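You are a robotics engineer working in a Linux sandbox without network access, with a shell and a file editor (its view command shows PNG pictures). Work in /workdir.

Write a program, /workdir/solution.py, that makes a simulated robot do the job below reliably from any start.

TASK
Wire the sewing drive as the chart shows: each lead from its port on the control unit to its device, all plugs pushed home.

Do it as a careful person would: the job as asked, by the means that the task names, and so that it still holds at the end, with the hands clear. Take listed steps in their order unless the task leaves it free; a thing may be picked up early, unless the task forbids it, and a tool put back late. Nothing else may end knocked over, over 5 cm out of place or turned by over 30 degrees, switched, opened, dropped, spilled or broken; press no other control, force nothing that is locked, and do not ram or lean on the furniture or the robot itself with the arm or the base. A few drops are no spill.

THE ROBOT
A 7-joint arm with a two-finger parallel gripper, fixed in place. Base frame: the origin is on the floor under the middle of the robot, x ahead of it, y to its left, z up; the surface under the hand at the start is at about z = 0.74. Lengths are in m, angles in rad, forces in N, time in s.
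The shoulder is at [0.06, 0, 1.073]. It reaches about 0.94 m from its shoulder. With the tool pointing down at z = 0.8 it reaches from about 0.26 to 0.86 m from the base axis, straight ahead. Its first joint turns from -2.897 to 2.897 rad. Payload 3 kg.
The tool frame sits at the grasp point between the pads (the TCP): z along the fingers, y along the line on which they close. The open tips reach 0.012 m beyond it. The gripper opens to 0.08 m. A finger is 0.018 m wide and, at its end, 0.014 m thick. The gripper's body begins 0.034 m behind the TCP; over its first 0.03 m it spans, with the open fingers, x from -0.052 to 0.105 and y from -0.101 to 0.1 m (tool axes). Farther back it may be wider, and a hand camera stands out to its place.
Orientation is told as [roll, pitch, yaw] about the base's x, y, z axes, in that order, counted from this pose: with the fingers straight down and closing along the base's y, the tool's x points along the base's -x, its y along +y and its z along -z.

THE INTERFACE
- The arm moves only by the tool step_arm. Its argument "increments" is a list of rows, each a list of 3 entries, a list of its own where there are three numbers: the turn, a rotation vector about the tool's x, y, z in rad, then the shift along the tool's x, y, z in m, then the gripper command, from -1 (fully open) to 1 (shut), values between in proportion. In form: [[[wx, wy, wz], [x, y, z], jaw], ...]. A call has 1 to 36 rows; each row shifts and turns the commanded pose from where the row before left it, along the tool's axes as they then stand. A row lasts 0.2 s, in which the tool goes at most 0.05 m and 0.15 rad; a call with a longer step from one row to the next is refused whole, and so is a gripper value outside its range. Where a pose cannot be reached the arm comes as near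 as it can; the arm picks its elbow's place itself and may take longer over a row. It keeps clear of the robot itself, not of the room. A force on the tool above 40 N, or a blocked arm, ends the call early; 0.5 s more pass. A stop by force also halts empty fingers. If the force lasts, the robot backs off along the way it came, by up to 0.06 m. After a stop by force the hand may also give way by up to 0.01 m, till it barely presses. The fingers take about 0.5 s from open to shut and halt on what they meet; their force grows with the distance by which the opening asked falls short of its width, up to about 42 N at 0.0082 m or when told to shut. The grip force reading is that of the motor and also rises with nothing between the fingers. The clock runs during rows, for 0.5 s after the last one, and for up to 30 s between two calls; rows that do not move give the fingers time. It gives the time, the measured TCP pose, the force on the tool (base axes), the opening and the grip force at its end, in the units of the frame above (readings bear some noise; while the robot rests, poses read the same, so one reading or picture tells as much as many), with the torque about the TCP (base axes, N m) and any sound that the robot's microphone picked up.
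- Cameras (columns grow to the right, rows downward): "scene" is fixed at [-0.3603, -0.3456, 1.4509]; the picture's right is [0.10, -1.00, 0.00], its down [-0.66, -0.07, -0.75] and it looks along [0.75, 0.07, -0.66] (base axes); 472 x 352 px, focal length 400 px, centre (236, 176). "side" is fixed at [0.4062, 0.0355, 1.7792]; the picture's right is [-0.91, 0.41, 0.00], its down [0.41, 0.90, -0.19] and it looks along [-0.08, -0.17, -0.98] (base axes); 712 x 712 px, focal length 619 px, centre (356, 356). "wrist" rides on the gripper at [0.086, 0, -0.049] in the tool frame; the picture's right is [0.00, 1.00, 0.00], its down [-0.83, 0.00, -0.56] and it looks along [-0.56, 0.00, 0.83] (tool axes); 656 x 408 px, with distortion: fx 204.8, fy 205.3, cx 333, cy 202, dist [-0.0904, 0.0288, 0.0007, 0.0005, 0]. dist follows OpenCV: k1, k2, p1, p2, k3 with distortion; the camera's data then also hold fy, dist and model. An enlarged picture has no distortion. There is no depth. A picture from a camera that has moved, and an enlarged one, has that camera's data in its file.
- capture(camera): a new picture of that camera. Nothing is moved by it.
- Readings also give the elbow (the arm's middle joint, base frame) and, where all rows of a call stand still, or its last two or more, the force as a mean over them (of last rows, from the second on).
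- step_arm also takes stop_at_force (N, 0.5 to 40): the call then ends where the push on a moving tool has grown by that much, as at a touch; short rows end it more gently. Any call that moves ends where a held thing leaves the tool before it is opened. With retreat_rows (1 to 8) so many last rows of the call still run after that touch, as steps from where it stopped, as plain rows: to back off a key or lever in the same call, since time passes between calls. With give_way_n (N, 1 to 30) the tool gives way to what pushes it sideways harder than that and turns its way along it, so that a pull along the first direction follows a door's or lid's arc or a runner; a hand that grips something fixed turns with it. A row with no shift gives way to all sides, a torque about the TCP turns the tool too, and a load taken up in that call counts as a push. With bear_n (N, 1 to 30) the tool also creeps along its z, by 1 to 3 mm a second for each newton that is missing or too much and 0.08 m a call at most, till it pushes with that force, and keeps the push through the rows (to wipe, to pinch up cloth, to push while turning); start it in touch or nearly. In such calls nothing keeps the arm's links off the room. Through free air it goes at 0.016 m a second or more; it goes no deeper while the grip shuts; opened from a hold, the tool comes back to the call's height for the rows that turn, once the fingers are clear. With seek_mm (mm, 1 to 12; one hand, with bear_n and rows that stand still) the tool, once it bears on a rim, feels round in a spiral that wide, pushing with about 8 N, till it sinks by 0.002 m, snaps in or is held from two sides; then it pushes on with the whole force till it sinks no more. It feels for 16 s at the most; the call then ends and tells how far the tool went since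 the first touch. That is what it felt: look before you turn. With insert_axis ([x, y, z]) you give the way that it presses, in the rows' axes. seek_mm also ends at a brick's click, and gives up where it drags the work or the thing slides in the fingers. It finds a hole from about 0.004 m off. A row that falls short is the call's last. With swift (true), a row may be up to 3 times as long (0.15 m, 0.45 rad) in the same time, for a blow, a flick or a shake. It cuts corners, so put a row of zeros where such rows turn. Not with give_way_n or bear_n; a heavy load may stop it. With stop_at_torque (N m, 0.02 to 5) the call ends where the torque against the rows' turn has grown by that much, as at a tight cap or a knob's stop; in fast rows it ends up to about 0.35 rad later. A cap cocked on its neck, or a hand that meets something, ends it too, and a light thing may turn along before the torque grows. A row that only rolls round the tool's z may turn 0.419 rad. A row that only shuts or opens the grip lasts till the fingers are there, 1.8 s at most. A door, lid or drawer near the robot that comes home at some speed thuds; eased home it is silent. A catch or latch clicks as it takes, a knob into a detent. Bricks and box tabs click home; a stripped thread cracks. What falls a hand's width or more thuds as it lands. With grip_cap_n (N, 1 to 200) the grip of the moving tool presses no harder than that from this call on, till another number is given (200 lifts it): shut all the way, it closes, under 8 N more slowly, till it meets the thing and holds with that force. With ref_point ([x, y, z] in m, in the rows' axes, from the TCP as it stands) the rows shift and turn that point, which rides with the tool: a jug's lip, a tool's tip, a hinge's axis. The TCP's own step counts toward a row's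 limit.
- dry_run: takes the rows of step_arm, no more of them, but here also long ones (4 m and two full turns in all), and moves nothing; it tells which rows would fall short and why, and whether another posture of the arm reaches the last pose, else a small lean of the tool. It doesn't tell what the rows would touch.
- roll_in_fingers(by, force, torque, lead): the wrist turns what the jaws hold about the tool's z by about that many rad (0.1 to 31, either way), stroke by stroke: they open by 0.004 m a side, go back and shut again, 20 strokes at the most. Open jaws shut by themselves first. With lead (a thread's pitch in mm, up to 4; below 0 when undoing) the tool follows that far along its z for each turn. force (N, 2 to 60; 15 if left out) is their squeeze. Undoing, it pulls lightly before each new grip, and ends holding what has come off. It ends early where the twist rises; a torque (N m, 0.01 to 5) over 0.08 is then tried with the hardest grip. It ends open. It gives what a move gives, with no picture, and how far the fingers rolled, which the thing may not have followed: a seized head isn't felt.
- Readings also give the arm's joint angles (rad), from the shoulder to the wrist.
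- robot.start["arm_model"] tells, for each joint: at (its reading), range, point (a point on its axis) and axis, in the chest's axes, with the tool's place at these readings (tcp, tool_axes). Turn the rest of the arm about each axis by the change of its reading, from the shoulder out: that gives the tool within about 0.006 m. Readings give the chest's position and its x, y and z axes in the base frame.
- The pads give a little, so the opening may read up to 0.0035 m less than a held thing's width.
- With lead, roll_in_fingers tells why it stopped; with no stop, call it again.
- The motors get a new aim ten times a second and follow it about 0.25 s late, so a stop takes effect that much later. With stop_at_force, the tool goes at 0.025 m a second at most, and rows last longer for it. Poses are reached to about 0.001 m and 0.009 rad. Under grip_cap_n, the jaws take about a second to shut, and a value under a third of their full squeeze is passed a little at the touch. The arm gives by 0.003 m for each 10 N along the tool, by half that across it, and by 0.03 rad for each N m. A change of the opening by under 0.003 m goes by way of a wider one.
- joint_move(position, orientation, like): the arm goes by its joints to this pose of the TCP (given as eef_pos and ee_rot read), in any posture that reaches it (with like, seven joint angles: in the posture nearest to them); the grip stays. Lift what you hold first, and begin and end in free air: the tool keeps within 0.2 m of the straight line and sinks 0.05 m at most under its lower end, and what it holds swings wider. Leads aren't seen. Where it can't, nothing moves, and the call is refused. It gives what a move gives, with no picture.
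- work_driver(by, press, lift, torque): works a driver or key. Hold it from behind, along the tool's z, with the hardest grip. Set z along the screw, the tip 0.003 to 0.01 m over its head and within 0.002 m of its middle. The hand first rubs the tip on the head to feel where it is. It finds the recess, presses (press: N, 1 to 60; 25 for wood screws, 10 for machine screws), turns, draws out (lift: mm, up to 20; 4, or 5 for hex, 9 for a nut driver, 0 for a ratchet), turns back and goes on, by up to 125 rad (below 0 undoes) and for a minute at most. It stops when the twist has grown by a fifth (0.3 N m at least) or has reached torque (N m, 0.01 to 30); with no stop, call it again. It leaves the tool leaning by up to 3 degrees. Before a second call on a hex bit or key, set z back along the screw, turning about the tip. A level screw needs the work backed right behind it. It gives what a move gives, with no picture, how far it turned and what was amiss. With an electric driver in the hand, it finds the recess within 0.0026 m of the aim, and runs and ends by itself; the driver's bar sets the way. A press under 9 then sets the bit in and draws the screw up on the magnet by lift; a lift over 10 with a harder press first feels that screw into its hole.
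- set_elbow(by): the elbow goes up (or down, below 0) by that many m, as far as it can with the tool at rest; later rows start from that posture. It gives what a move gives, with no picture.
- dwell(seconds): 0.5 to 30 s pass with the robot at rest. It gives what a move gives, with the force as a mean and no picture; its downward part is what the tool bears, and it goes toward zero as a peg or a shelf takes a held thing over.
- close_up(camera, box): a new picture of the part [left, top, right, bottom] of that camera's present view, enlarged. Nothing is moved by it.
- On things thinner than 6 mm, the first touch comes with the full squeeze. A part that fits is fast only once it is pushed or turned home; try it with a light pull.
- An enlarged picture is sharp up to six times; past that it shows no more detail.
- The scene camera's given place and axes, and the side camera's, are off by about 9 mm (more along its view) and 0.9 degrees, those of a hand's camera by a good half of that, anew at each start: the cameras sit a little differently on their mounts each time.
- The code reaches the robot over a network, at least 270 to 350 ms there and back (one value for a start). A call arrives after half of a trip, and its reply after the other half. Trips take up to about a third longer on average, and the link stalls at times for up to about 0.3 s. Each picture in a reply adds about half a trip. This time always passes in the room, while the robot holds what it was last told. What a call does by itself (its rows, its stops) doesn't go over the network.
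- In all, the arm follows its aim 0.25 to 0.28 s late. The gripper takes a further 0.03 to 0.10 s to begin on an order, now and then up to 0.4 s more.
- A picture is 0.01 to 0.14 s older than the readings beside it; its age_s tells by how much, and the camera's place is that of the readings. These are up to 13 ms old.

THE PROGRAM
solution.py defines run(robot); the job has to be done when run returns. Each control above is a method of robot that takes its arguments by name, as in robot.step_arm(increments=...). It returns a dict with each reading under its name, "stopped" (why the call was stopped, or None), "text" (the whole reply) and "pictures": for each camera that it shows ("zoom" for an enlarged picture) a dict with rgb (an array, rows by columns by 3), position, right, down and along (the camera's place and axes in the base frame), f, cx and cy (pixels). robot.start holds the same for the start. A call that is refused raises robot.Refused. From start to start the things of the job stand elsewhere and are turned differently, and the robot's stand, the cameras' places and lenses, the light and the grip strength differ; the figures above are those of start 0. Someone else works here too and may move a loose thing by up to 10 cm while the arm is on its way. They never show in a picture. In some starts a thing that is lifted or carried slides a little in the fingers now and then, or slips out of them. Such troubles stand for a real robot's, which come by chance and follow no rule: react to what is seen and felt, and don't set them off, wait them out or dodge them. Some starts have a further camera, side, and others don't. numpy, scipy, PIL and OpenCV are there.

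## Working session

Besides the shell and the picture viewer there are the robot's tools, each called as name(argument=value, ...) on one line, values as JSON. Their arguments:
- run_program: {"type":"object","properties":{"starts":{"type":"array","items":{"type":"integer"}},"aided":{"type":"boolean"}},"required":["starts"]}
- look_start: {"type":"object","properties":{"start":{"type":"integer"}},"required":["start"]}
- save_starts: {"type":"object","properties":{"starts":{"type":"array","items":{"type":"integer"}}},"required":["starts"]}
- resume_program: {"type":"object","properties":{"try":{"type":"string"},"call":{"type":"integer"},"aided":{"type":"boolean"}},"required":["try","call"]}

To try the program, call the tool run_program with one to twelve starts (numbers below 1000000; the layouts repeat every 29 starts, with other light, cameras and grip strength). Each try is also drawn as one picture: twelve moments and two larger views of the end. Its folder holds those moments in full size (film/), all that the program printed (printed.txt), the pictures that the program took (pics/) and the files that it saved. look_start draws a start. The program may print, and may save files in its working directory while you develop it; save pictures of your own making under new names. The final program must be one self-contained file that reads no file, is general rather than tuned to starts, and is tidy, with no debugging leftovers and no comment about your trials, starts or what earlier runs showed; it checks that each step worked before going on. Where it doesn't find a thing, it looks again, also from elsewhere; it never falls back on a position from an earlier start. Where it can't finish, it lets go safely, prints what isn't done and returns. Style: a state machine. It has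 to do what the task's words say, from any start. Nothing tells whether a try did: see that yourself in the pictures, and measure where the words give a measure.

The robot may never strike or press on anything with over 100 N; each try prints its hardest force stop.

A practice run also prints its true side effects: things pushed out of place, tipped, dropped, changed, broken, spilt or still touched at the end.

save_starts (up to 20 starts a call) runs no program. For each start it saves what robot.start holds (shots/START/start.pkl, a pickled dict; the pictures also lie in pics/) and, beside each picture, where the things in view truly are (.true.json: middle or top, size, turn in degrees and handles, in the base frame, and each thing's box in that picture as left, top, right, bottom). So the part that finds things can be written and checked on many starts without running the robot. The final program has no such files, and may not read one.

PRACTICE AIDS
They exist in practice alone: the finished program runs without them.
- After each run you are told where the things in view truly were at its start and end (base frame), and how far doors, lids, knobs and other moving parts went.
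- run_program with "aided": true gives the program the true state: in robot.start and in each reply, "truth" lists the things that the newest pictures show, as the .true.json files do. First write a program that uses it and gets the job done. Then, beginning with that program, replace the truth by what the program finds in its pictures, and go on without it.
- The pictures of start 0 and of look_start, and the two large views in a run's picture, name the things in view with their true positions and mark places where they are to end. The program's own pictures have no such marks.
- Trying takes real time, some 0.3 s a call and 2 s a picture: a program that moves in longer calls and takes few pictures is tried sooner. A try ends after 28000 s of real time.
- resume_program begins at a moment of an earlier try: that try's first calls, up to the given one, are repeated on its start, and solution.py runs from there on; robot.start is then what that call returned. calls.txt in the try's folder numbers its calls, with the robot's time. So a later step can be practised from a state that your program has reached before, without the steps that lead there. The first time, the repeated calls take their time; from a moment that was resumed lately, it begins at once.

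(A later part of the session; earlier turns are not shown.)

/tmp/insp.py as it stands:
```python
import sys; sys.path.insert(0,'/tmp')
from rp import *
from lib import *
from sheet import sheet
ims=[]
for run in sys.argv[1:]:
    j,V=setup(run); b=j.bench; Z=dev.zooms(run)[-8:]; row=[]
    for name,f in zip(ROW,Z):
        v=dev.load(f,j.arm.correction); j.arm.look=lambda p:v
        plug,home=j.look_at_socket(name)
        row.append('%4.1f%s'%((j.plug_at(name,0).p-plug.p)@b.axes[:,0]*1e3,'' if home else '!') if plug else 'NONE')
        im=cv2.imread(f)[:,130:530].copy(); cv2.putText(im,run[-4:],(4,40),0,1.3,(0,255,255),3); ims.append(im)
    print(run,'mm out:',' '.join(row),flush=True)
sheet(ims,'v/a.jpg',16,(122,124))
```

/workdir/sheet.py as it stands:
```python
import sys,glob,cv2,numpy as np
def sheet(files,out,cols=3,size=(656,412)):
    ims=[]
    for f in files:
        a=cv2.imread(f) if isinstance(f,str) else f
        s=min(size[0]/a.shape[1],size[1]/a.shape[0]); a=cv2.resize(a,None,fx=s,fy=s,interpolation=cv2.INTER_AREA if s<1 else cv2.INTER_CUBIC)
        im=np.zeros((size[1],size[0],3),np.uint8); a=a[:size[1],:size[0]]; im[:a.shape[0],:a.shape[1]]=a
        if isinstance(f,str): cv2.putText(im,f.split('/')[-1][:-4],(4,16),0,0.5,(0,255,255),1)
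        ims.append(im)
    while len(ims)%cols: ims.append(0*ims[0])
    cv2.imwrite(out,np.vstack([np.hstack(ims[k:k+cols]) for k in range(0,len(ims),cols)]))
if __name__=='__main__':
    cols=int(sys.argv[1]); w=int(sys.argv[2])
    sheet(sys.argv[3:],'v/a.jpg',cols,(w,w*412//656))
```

View /workdir/v/a.jpg

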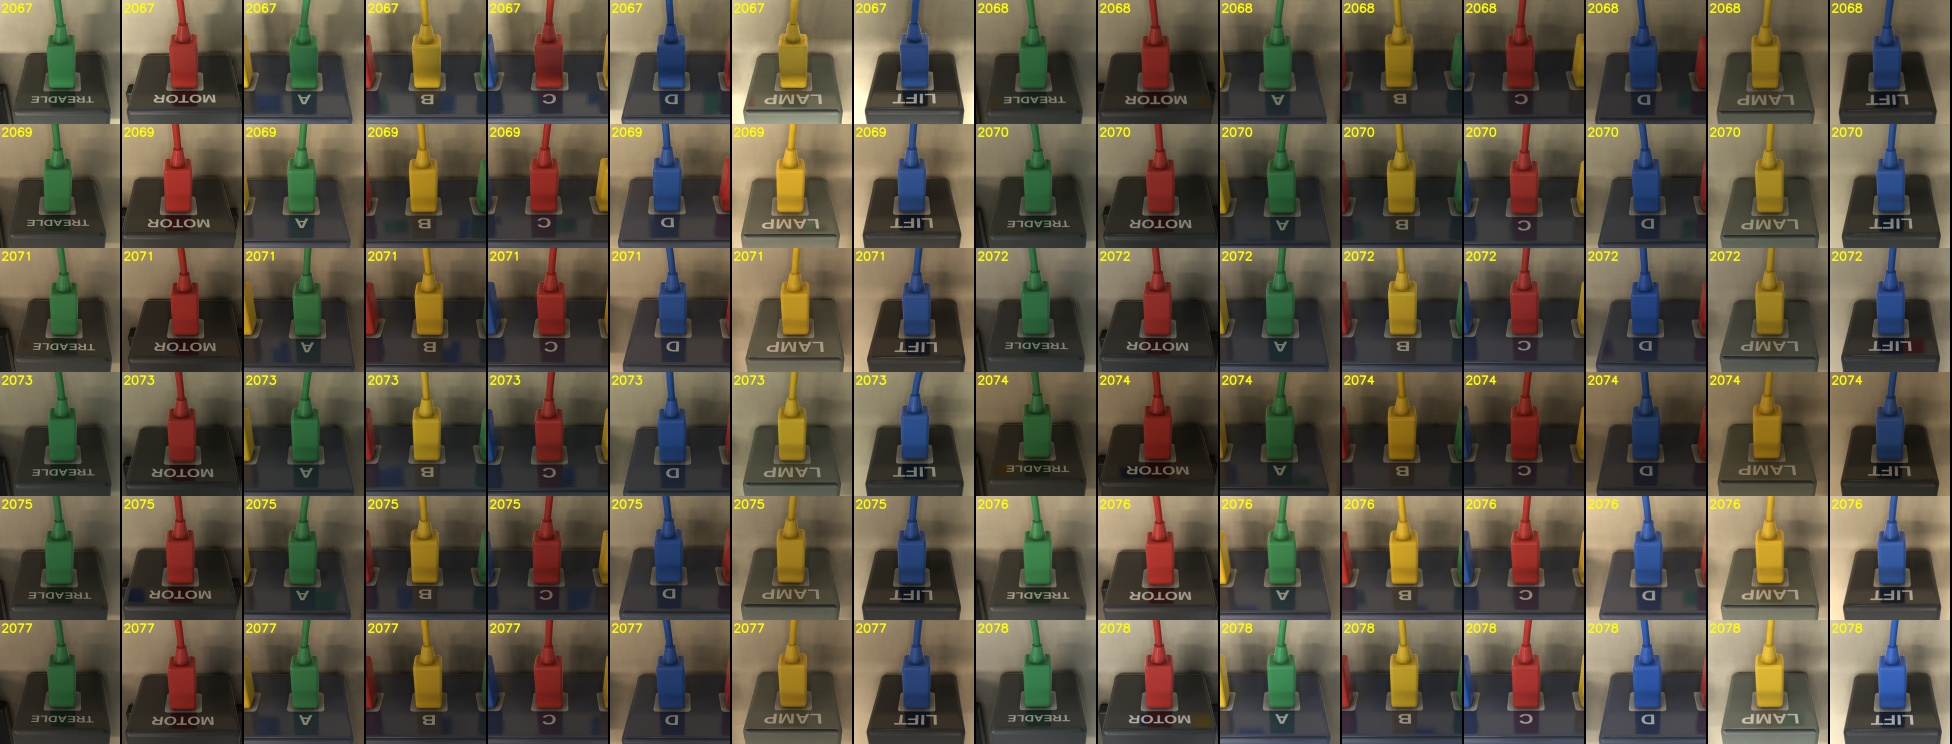

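run_program(starts=[2079,2080,2081,2082,2083,2084,2085,2086,2087,2088,2089,2090])

```text
start 2079: the program ran to its end; ended at 625 s after 354 calls; force stops 0; side effects: none; picture: runs/051_start2079/film.png
truly, at the start (base frame, m): green lead middle [0.302, 0.25, 0.743]; green plug middle [0.386, 0.317, 0.748], turned -87.0 degrees; green plug middle [0.401, 0.213, 0.748], turned -74.0 degrees; yellow lead middle [0.117, 0.511, 0.743]; yellow plug middle [0.125, 0.622, 0.748], turned -40.0 degrees; yellow plug middle [0.225, 0.538, 0.748], turned -40.0 degrees; red lead middle [0.457, 0.119, 0.743]; red plug middle [0.521, 0.212, 0.748], turned -70.0 degrees; red plug middle [0.566, 0.09, 0.748], turned -70.0 degrees; blue lead middle [0.252, 0.363, 0.743]; blue plug middle [0.247, 0.472, 0.748], turned -36.0 degrees; blue plug middle [0.358, 0.404, 0.748], turned -34.0 degrees; wiring chart middle [0.589, 0.634, 0.873], turned -54.0 degrees
truly, at the end (base frame, m): green lead middle [0.23, 0.472, 0.766]; green plug middle [0.212, 0.601, 0.776], turned -45.0 degrees; green plug middle [0.36, 0.454, 0.776], turned -45.0 degrees; yellow lead middle [0.395, 0.299, 0.764]; yellow plug middle [0.39, 0.421, 0.776], turned -45.0 degrees; yellow plug middle [0.519, 0.293, 0.776], turned -45.0 degrees; red lead middle [0.295, 0.404, 0.762]; red plug middle [0.283, 0.531, 0.776], turned -45.0 degrees; red plug middle [0.422, 0.391, 0.776], turned -46.0 degrees; blue lead middle [0.466, 0.232, 0.766]; blue plug middle [0.452, 0.359, 0.777], turned -45.0 degrees; blue plug middle [0.593, 0.218, 0.776], turned -45.0 degrees; pink footbed middle [0.657, 0.057, 0.762], turned -45.0 degrees; heel strap middle [0.767, 0.145, 0.771], turned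 -45.0 degrees; cork midsole middle [0.721, -0.007, 0.766], turned -45.0 degrees; sole board middle [0.721, -0.007, 0.75], turned -45.0 degrees

start 2080: the program ran to its end; ended at 805 s after 433 calls; force stops 0; side effects: none; picture: runs/051_start2080/film.png
truly, at the start (base frame, m): green lead middle [0.275, -0.149, 0.745]; green plug middle [0.348, -0.242, 0.748], turned -173.0 degrees; green plug middle [0.222, -0.24, 0.748], turned -169.0 degrees; yellow lead middle [0.394, -0.05, 0.743]; yellow plug middle [0.497, -0.009, 0.748], turned -104.0 degrees; yellow plug middle [0.466, -0.135, 0.748], turned -104.0 degrees; red lead middle [0.081, -0.267, 0.742]; red plug middle [0.17, -0.336, 0.748], turned -163.0 degrees; red plug middle [0.046, -0.375, 0.748], turned -163.0 degrees; blue lead middle [0.277, -0.163, 0.743]; blue plug middle [0.39, -0.169, 0.748], turned -131.0 degrees; blue plug middle [0.299, -0.274, 0.748], turned -131.0 degrees
truly, at the end (base frame, m): green lead middle [0.403, -0.161, 0.762]; green plug middle [0.531, -0.142, 0.776], turned -135.0 degrees; green plug middle [0.383, -0.289, 0.777], turned -135.0 degrees; yellow lead middle [0.228, -0.325, 0.763]; yellow plug middle [0.35, -0.319, 0.776], turned -135.0 degrees; yellow plug middle [0.222, -0.448, 0.776], turned -135.0 degrees; red lead middle [0.333, -0.227, 0.759]; red plug middle [0.46, -0.213, 0.776], turned -135.0 degrees; red plug middle [0.321, -0.352, 0.776], turned -135.0 degrees; blue lead middle [0.163, -0.395, 0.765]; blue plug middle [0.288, -0.382, 0.776], turned -135.0 degrees; blue plug middle [0.148, -0.522, 0.776], turned -135.0 degrees; pink footbed middle [-0.014, -0.587, 0.762], turned -135.0 degrees; heel strap middle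 [0.074, -0.696, 0.771], turned -135.0 degrees; cork midsole middle [-0.078, -0.651, 0.766], turned -135.0 degrees; sole board middle [-0.078, -0.651, 0.75], turned -135.0 degrees

start 2081: the program ran to its end; ended at 637 s after 345 calls; force stops 0; side effects: none; picture: runs/051_start2081/film.png
truly, at the start (base frame, m): green lead middle [0.317, 0.264, 0.743]; green plug middle [0.392, 0.348, 0.748], turned -77.0 degrees; green plug middle [0.422, 0.222, 0.748], turned -77.0 degrees; yellow lead middle [0.107, 0.474, 0.743]; yellow plug middle [0.132, 0.583, 0.748], turned -48.0 degrees; yellow plug middle [0.218, 0.486, 0.748], turned -48.0 degrees; red lead middle [0.441, 0.139, 0.743]; red plug middle [0.52, 0.22, 0.748], turned -79.0 degrees; red plug middle [0.544, 0.092, 0.748], turned -79.0 degrees; blue lead middle [0.248, 0.375, 0.743]; blue plug middle [0.266, 0.485, 0.748], turned -45.0 degrees; blue plug middle [0.358, 0.393, 0.748], turned -45.0 degrees; pink footbed middle [0.657, 0.057, 0.762], turned -45.0 degrees; cork midsole middle [0.721, -0.007, 0.766], turned -45.0 degrees; sole board middle [0.721, -0.007, 0.75], turned -45.0 degrees; heel strap middle [0.767, 0.145, 0.771], turned -45.0 degrees
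truly, at the end (base frame, m): green lead middle [0.231, 0.472, 0.766]; green plug middle [0.213, 0.601, 0.776], turned -45.0 degrees; green plug middle [0.36, 0.454, 0.776], turned -45.0 degrees; yellow lead middle [0.395, 0.298, 0.764]; yellow plug middle [0.39, 0.421, 0.776], turned -45.0 degrees; yellow plug middle [0.519, 0.293, 0.776], turned -45.0 degrees; red lead middle [0.295, 0.403, 0.763]; red plug middle [0.283, 0.53, 0.776], turned -45.0 degrees; red plug middle [0.422, 0.391, 0.776], turned -45.0 degrees; blue lead middle [0.466, 0.232, 0.766]; blue plug middle [0.452, 0.359, 0.776], turned -45.0 degrees; blue plug middle [0.593, 0.218, 0.776], turned -45.0 degrees; pink footbed middle [0.657, 0.057, 0.762], turned -45.0 degrees; heel strap middle [0.767, 0.145, 0.771], turned -45.0 degrees; cork midsole middle [0.721, -0.007, 0.766], turned -45.0 degrees; sole board middle [0.721, -0.007, 0.75], turned -45.0 degrees

start 2082: the program ran to its end; ended at 707 s after 369 calls; force stops 0; side effects: none; picture: runs/051_start2082/film.png
truly, at the start (base frame, m): green lead middle [0.358, 0.254, 0.743]; green plug middle [0.395, 0.361, 0.748], turned -55.0 degrees; green plug middle [0.472, 0.255, 0.748], turned -54.0 degrees; yellow lead middle [0.189, 0.521, 0.743]; yellow plug middle [0.252, 0.613, 0.748], turned -70.0 degrees; yellow plug middle [0.297, 0.491, 0.748], turned -70.0 degrees; red lead middle [0.479, 0.063, 0.743]; red plug middle [0.488, 0.175, 0.748], turned -40.0 degrees; red plug middle [0.588, 0.092, 0.748], turned -40.0 degrees; blue lead middle [0.287, 0.278, 0.744]; blue plug middle [0.314, 0.388, 0.748], turned -45.0 degrees; blue plug middle [0.395, 0.291, 0.748], turned -48.0 degrees
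truly, at the end (base frame, m): green lead middle [0.301, 0.401, 0.766]; green plug middle [0.283, 0.531, 0.776], turned -45.0 degrees; green plug middle [0.431, 0.383, 0.776], turned -45.0 degrees; yellow lead middle [0.466, 0.228, 0.764]; yellow plug middle [0.461, 0.35, 0.776], turned -45.0 degrees; yellow plug middle [0.589, 0.222, 0.776], turned -45.0 degrees; red lead middle [0.366, 0.332, 0.763]; red plug middle [0.354, 0.46, 0.776], turned -45.0 degrees; red plug middle [0.493, 0.321, 0.776], turned -45.0 degrees; blue lead middle [0.536, 0.162, 0.766]; blue plug middle [0.523, 0.288, 0.776], turned -45.0 degrees; blue plug middle [0.664, 0.148, 0.776], turned -45.0 degrees; pink footbed middle [0.728, -0.014, 0.762], turned -45.0 degrees; heel strap middle [0.838, 0.074, 0.771], turned -45.0 degrees; cork midsole middle [0.792, -0.078, 0.766], turned -45.0 degrees; sole board middle [0.792, -0.078, 0.75], turned -45.0 degrees

start 2083: the program ran to its end; ended at 815 s after 434 calls; force stops 0; side effects: none; picture: runs/051_start2083/film.png
truly, at the start (base frame, m): green lead middle [0.196, -0.195, 0.745]; green plug middle [0.301, -0.239, 0.748], turned -146.0 degrees; green plug middle [0.192, -0.307, 0.748], turned -147.0 degrees; yellow lead middle [0.378, -0.041, 0.743]; yellow plug middle [0.484, -0.077, 0.748], turned -144.0 degrees; yellow plug middle [0.378, -0.153, 0.748], turned -144.0 degrees; red lead middle [0.021, -0.378, 0.743]; red plug middle [0.134, -0.375, 0.748], turned -123.0 degrees; red plug middle [0.062, -0.484, 0.748], turned -123.0 degrees; blue lead middle [0.223, -0.184, 0.743]; blue plug middle [0.328, -0.205, 0.748], turned -139.0 degrees; blue plug middle [0.237, -0.299, 0.748], turned -140.0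 degrees; wiring chart middle [0.583, -0.539, 0.873], turned -131.0 degrees
truly, at the end (base frame, m): green lead middle [0.365, -0.197, 0.763]; green plug middle [0.495, -0.177, 0.776], turned -135.0 degrees; green plug middle [0.348, -0.325, 0.776], turned -135.0 degrees; yellow lead middle [0.193, -0.36, 0.761]; yellow plug middle [0.315, -0.355, 0.776], turned -135.0 degrees; yellow plug middle [0.186, -0.483, 0.776], turned -135.0 degrees; red lead middle [0.297, -0.26, 0.761]; red plug middle [0.424, -0.248, 0.776], turned -134.0 degrees; red plug middle [0.285, -0.387, 0.776], turned -136.0 degrees; blue lead middle [0.129, -0.43, 0.761]; blue plug middle [0.253, -0.417, 0.776], turned -135.0 degrees; blue plug middle [0.112, -0.558, 0.776], turned -135.0 degrees; pink footbed middle [-0.049, -0.622, 0.762], turned -135.0 degrees; heel strap middle [0.039, -0.732, 0.771], turned -135.0 degrees; cork midsole middle [-0.113, -0.686, 0.766], turned -135.0 degrees; sole board middle [-0.113, -0.686, 0.75], turned -135.0 degrees

start 2084: the program ran to its end; ended at 705 s after 376 calls; force stops 0; side effects: none; picture: runs/051_start2084/film.png
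truly, at the start (base frame, m): green lead middle [0.171, -0.288, 0.743]; green plug middle [0.281, -0.314, 0.748], turned -138.0 degrees; green plug middle [0.185, -0.401, 0.748], turned -138.0 degrees; yellow lead middle [0.373, 0.012, 0.743]; yellow plug middle [0.475, -0.034, 0.748], turned -150.0 degrees; yellow plug middle [0.363, -0.099, 0.748], turned -150.0 degrees; red lead middle [0.108, -0.293, 0.744]; red plug middle [0.204, -0.351, 0.748], turned -157.0 degrees; red plug middle [0.085, -0.404, 0.748], turned -155.0 degrees; blue lead middle [0.307, -0.152, 0.743]; blue plug middle [0.421, -0.168, 0.748], turned -136.0 degrees; blue plug middle [0.327, -0.258, 0.748], turned -136.0 degrees
truly, at the end (base frame, m): green lead middle [0.401, -0.16, 0.767]; green plug middle [0.531, -0.142, 0.776], turned -135.0 degrees; green plug middle [0.383, -0.29, 0.776], turned -135.0 degrees; yellow lead middle [0.228, -0.325, 0.762]; yellow plug middle [0.35, -0.32, 0.776], turned -135.0 degrees; yellow plug middle [0.222, -0.448, 0.775], turned -135.0 degrees; red lead middle [0.334, -0.224, 0.761]; red plug middle [0.46, -0.213, 0.776], turned -135.0 degrees; red plug middle [0.32, -0.352, 0.776], turned -135.0 degrees; blue lead middle [0.158, -0.399, 0.764]; blue plug middle [0.288, -0.382, 0.776], turned -135.0 degrees; blue plug middle [0.147, -0.522, 0.776], turned -135.0 degrees; pink footbed middle [-0.014, -0.587, 0.762], turned -135.0 degrees; heel strap middle [0.074, -0.696, 0.771], turned -135.0 degrees; cork midsole middle [-0.078, -0.651, 0.766], turned -135.0 degrees; sole board middle [-0.078, -0.651, 0.75], turned -135.0 degrees

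start 2085: the program ran to its end; ended at 682 s after 366 calls; force stops 0; side effects: none; picture: runs/051_start2085/film.png
truly, at the start (base frame, m): green lead middle [0.313, 0.22, 0.743]; green plug middle [0.352, 0.326, 0.748], turned -55.0 degrees; green plug middle [0.426, 0.219, 0.748], turned -55.0 degrees; yellow lead middle [0.109, 0.35, 0.744]; yellow plug middle [0.115, 0.461, 0.748], turned -38.0 degrees; yellow plug middle [0.217, 0.38, 0.748], turned -39.0 degrees; red lead middle [0.485, 0.021, 0.743]; red plug middle [0.464, 0.132, 0.748], turned -24.0 degrees; red plug middle [0.583, 0.078, 0.748], turned -24.0 degrees; blue lead middle [0.198, 0.31, 0.743]; blue plug middle [0.201, 0.421, 0.748], turned -39.0 degrees; blue plug middle [0.306, 0.342, 0.748], turned -36.0 degrees; wiring chart middle [0.614, 0.531, 0.873], turned -47.0 degrees
truly, at the end (base frame, m): green lead middle [0.195, 0.436, 0.766]; green plug middle [0.177, 0.566, 0.776], turned -45.0 degrees; green plug middle [0.325, 0.418, 0.776], turned -45.0 degrees; yellow lead middle [0.36, 0.263, 0.764]; yellow plug middle [0.355, 0.386, 0.776], turned -45.0 degrees; yellow plug middle [0.483, 0.257, 0.776], turned -45.0 degrees; red lead middle [0.259, 0.368, 0.762]; red plug middle [0.248, 0.495, 0.776], turned -45.0 degrees; red plug middle [0.387, 0.356, 0.776], turned -46.0 degrees; blue lead middle [0.431, 0.197, 0.765]; blue plug middle [0.417, 0.324, 0.776], turned -45.0 degrees; blue plug middle [0.558, 0.183, 0.776], turned -45.0 degrees; pink footbed middle [0.622, 0.021, 0.762], turned -45.0 degrees; heel strap middle [0.732, 0.109, 0.771], turned -45.0 degrees; cork midsole middle [0.686, -0.043, 0.766], turned -45.0 degrees; sole board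 middle [0.686, -0.042, 0.75], turned -45.0 degrees

start 2086: the program ran to its end; ended at 636 s after 350 calls; force stops 0; side effects: none; picture: runs/051_start2086/film.png
truly, at the start (base frame, m): green lead middle [0.281, 0.23, 0.743]; green plug middle [0.302, 0.341, 0.748], turned -46.0 degrees; green plug middle [0.393, 0.248, 0.748], turned -46.0 degrees; yellow lead middle [0.128, 0.34, 0.744]; yellow plug middle [0.097, 0.447, 0.748], turned -20.0 degrees; yellow plug middle [0.22, 0.404, 0.748], turned -19.0 degrees; red lead middle [0.393, 0.068, 0.743]; red plug middle [0.387, 0.18, 0.748], turned -32.0 degrees; red plug middle [0.497, 0.112, 0.748], turned -32.0 degrees; blue lead middle [0.193, 0.361, 0.743]; blue plug middle [0.188, 0.472, 0.748], turned -33.0 degrees; blue plug middle [0.297, 0.402, 0.748], turned -33.0 degrees
truly, at the end (base frame, m): green lead middle [0.16, 0.472, 0.764]; green plug middle [0.142, 0.601, 0.776], turned -45.0 degrees; green plug middle [0.289, 0.454, 0.776], turned -45.0 degrees; yellow lead middle [0.324, 0.299, 0.765]; yellow plug middle [0.319, 0.421, 0.777], turned -45.0 degrees; yellow plug middle [0.448, 0.293, 0.776], turned -45.0 degrees; red lead middle [0.225, 0.403, 0.761]; red plug middle [0.212, 0.531, 0.776], turned -44.0 degrees; red plug middle [0.352, 0.392, 0.776], turned -45.0 degrees; blue lead middle [0.395, 0.232, 0.767]; blue plug middle [0.382, 0.359, 0.776], turned -45.0 degrees; blue plug middle [0.522, 0.218, 0.776], turned -45.0 degrees; pink footbed middle [0.587, 0.057, 0.762], turned -45.0 degrees; heel strap middle [0.696, 0.145, 0.771], turned -45.0 degrees; cork midsole middle [0.651, -0.007, 0.766], turned -45.0 degrees; sole board middle [0.651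, -0.007, 0.75], turned -45.0 degrees

start 2087: the program ran to its end; ended at 709 s after 389 calls; force stops 0; side effects: none; picture: runs/051_start2087/film.png
truly, at the start (base frame, m): green lead middle [0.348, 0.252, 0.743]; green plug middle [0.316, 0.361, 0.748], turned -19.0 degrees; green plug middle [0.439, 0.319, 0.748], turned -19.0 degrees; yellow lead middle [0.123, 0.429, 0.743]; yellow plug middle [0.107, 0.54, 0.748], turned -27.0 degrees; yellow plug middle [0.222, 0.481, 0.748], turned -27.0 degrees; red lead middle [0.474, 0.126, 0.743]; red plug middle [0.546, 0.214, 0.748], turned -75.0 degrees; red plug middle [0.58, 0.088, 0.748], turned -75.0 degrees; blue lead middle [0.286, 0.331, 0.744]; blue plug middle [0.312, 0.44, 0.748], turned -49.0 degrees; blue plug middle [0.397, 0.342, 0.748], turned -49.0 degrees; pink footbed middle [0.693, 0.021, 0.762], turned -45.0 degrees; wiring chart middle [0.702, 0.507, 0.873], turned -48.0 degrees
truly, at the end (base frame, m): green lead middle [0.266, 0.436, 0.767]; green plug middle [0.248, 0.566, 0.776], turned -45.0 degrees; green plug middle [0.395, 0.418, 0.776], turned -45.0 degrees; yellow lead middle [0.431, 0.263, 0.764]; yellow plug middle [0.425, 0.386, 0.776], turned -45.0 degrees; yellow plug middle [0.554, 0.257, 0.776], turned -45.0 degrees; red lead middle [0.33, 0.368, 0.763]; red plug middle [0.319, 0.495, 0.776], turned -45.0 degrees; red plug middle [0.458, 0.356, 0.776], turned -45.0 degrees; blue lead middle [0.501, 0.197, 0.767]; blue plug middle [0.488, 0.324, 0.776], turned -45.0 degrees; blue plug middle [0.628, 0.183, 0.777], turned -45.0 degrees; pink footbed middle [0.693, 0.021, 0.762], turned -45.0 degrees; heel strap middle [0.802, 0.109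, 0.771], turned -45.0 degrees; cork midsole middle [0.757, -0.043, 0.766], turned -45.0 degrees; sole board middle [0.757, -0.042, 0.75], turned -45.0 degrees

start 2088: the program ran to its end; ended at 649 s after 367 calls; force stops 0; side effects: none; picture: runs/051_start2088/film.png
truly, at the start (base frame, m): green lead middle [0.211, -0.243, 0.743]; green plug middle [0.317, -0.207, 0.748], turned -106.0 degrees; green plug middle [0.281, -0.331, 0.748], turned -106.0 degrees; yellow lead middle [0.423, -0.004, 0.743]; yellow plug middle [0.53, -0.038, 0.748], turned -144.0 degrees; yellow plug middle [0.425, -0.115, 0.748], turned -144.0 degrees; red lead middle [0.037, -0.31, 0.741]; red plug middle [0.143, -0.274, 0.748], turned -106.0 degrees; red plug middle [0.107, -0.399, 0.748], turned -106.0 degrees; blue lead middle [0.367, -0.049, 0.744]; blue plug middle [0.469, -0.097, 0.748], turned -150.0 degrees; blue plug middle [0.354, -0.16, 0.748], turned -151.0 degrees; heel strap middle [0.145, -0.626, 0.771], turned -135.0 degrees; pink footbed middle [0.057, -0.516, 0.762], turned -135.0 degrees; cork midsole middle [-0.007, -0.58, 0.766], turned -135.0 degrees; instep strap middle [0.097, -0.695, 0.774], turned -135.0 degrees
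truly, at the end (base frame, m): green lead middle [0.472, -0.089, 0.766]; green plug middle [0.602, -0.071, 0.776], turned -135.0 degrees; green plug middle [0.454, -0.219, 0.776], turned -135.0 degrees; yellow lead middle [0.298, -0.254, 0.763]; yellow plug middle [0.421, -0.249, 0.776], turned -135.0 degrees; yellow plug middle [0.293, -0.377, 0.776], turned -135.0 degrees; red lead middle [0.404, -0.153, 0.761]; red plug middle [0.53, -0.142, 0.776], turned -135.0 degrees; red plug middle [0.391, -0.281, 0.776], turned -135.0 degrees; blue lead middle [0.232, -0.325, 0.765]; blue plug middle [0.359, -0.311, 0.776], turned -135.0 degrees; blue plug middle [0.218, -0.452, 0.776], turned -135.0 degrees; pink footbed middle [0.057, -0.516, 0.762], turned -135.0 degrees; heel strap middle [0.145, -0.626, 0.771], turned -135.0 degrees; cork midsole middle [-0.007, -0.58, 0.766], turned -135.0 degrees; sole board middle [-0.007, -0.58, 0.75], turned -135.0 degrees

start 2089: the program ran to its end; ended at 639 s after 353 calls; force stops 0; side effects: none; picture: runs/051_start2089/film.png
truly, at the start (base frame, m): green lead middle [0.317, 0.207, 0.743]; green plug middle [0.318, 0.32, 0.748], turned -37.0 degrees; green plug middle [0.428, 0.239, 0.748], turned -40.0 degrees; yellow lead middle [0.252, 0.343, 0.743]; yellow plug middle [0.217, 0.445, 0.748], turned -19.0 degrees; yellow plug middle [0.344, 0.413, 0.748], turned -21.0 degrees; red lead middle [0.48, 0.067, 0.743]; red plug middle [0.554, 0.152, 0.748], turned -77.0 degrees; red plug middle [0.585, 0.026, 0.748], turned -76.0 degrees; blue lead middle [0.267, 0.343, 0.744]; blue plug middle [0.296, 0.455, 0.748], turned -48.0 degrees; blue plug middle [0.374, 0.349, 0.748], turned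 -47.0 degrees
truly, at the end (base frame, m): green lead middle [0.266, 0.436, 0.767]; green plug middle [0.248, 0.566, 0.776], turned -45.0 degrees; green plug middle [0.395, 0.418, 0.777], turned -45.0 degrees; yellow lead middle [0.43, 0.263, 0.764]; yellow plug middle [0.425, 0.386, 0.776], turned -45.0 degrees; yellow plug middle [0.554, 0.257, 0.776], turned -45.0 degrees; red lead middle [0.33, 0.367, 0.763]; red plug middle [0.319, 0.495, 0.776], turned -44.0 degrees; red plug middle [0.458, 0.356, 0.776], turned -46.0 degrees; blue lead middle [0.501, 0.199, 0.766]; blue plug middle [0.488, 0.324, 0.776], turned -45.0 degrees; blue plug middle [0.628, 0.183, 0.776], turned -45.0 degrees; pink footbed middle [0.693, 0.021, 0.762], turned -45.0 degrees; heel strap middle [0.802, 0.109, 0.771], turned -45.0 degrees; cork midsole middle [0.757, -0.043, 0.766], turned -45.0 degrees; sole board middle [0.757, -0.042, 0.75], turned -45.0 degrees

start 2090: the program ran to its end; ended at 684 s after 383 calls; force stops 0; side effects: none; picture: runs/051_start2090/film.png
truly, at the start (base frame, m): green lead middle [0.388, 0.219, 0.744]; green plug middle [0.334, 0.319, 0.748], turned -6.0 degrees; green plug middle [0.463, 0.304, 0.748], turned -6.0 degrees; yellow lead middle [0.126, 0.463, 0.743]; yellow plug middle [0.104, 0.573, 0.748], turned -24.0 degrees; yellow plug middle [0.223, 0.519, 0.748], turned -24.0 degrees; red lead middle [0.391, 0.133, 0.745]; red plug middle [0.411, 0.246, 0.748], turned -44.0 degrees; red plug middle [0.5, 0.153, 0.748], turned -43.0 degrees; blue lead middle [0.319, 0.29, 0.743]; blue plug middle [0.294, 0.399, 0.748], turned -23.0 degrees; blue plug middle [0.414, 0.348, 0.748], turned -23.0 degrees
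truly, at the end (base frame, m): green lead middle [0.23, 0.472, 0.766]; green plug middle [0.212, 0.601, 0.776], turned -45.0 degrees; green plug middle [0.36, 0.454, 0.776], turned -45.0 degrees; yellow lead middle [0.395, 0.298, 0.764]; yellow plug middle [0.39, 0.421, 0.776], turned -45.0 degrees; yellow plug middle [0.519, 0.292, 0.776], turned -45.0 degrees; red lead middle [0.295, 0.403, 0.763]; red plug middle [0.283, 0.531, 0.776], turned -45.0 degrees; red plug middle [0.422, 0.392, 0.776], turned -45.0 degrees; blue lead middle [0.466, 0.232, 0.766]; blue plug middle [0.452, 0.359, 0.777], turned -45.0 degrees; blue plug middle [0.593, 0.218, 0.776], turned -45.0 degrees; pink footbed middle [0.657, 0.057, 0.762], turned -45.0 degrees; heel strap middle [0.767, 0.145, 0.771], turned -45.0 degrees; cork midsole middle [0.721, -0.007, 0.766], turned -45.0 degrees; sole board middle [0.721, -0.007, 0.75], turned -45.0 degrees
```

```bash
cd /workdir && cmp solution.py v/clean_050.py && echo same && wc solution.py && ls runs | tail -15 && timeout 560 python3 /tmp/insp.py runs/051_start20{79,80,81,82,83,84,85,86,87,88,89,90}
```

```text
same
 1564  9109 76984 solution.py
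050_start2076
050_start2077
050_start2078
051_start2079
051_start2080
051_start2081
051_start2082
051_start2083
051_start2084
051_start2085
051_start2086
051_start2087
051_start2088
051_start2089
051_start2090
runs/051_start2079 mm out: -0.3 -0.4 -0.3 -0.9 -0.7  0.1 -1.1  0.4
runs/051_start2080 mm out: -0.0 -0.3 -0.5 -1.0 -0.6 -0.0 -1.2 -0.1
runs/051_start2081 mm out: -0.0 -0.7 -0.2 -1.0 -0.8 -0.4 -1.0 -0.0
runs/051_start2082 mm out: -0.7 -0.7 -0.4 -0.9 -0.6 -0.2 -1.2  0.1
runs/051_start2083 mm out: -0.3 -0.3 -0.5 -1.1 -0.8  0.2 -0.7  0.3
runs/051_start2084 mm out: -0.5 -0.7 -0.5 -0.7 -0.8  0.3 -0.5  0.1
runs/051_start2085 mm out: -0.4 -0.5 -0.4 -0.9 -0.4 -0.2 -1.3 -0.3
runs/051_start2086 mm out: -0.4 -0.7 -0.5 -1.1 -0.8  0.2 -1.2  0.0
runs/051_start2087 mm out: -0.1 -1.1 -0.2 -0.6 -0.7 -0.4 -0.6 -0.4
runs/051_start2088 mm out: -0.3 -0.6 -0.5 -0.6 -0.2 -0.3 -1.1 -0.6
runs/051_start2089 mm out: -0.0 -0.9 -0.2 -1.3 -0.9 -0.3 -0.9 -0.0
runs/051_start2090 mm out: -0.0 -0.6 -0.1 -0.6 -0.9 -0.6 -0.1 -0.3
```

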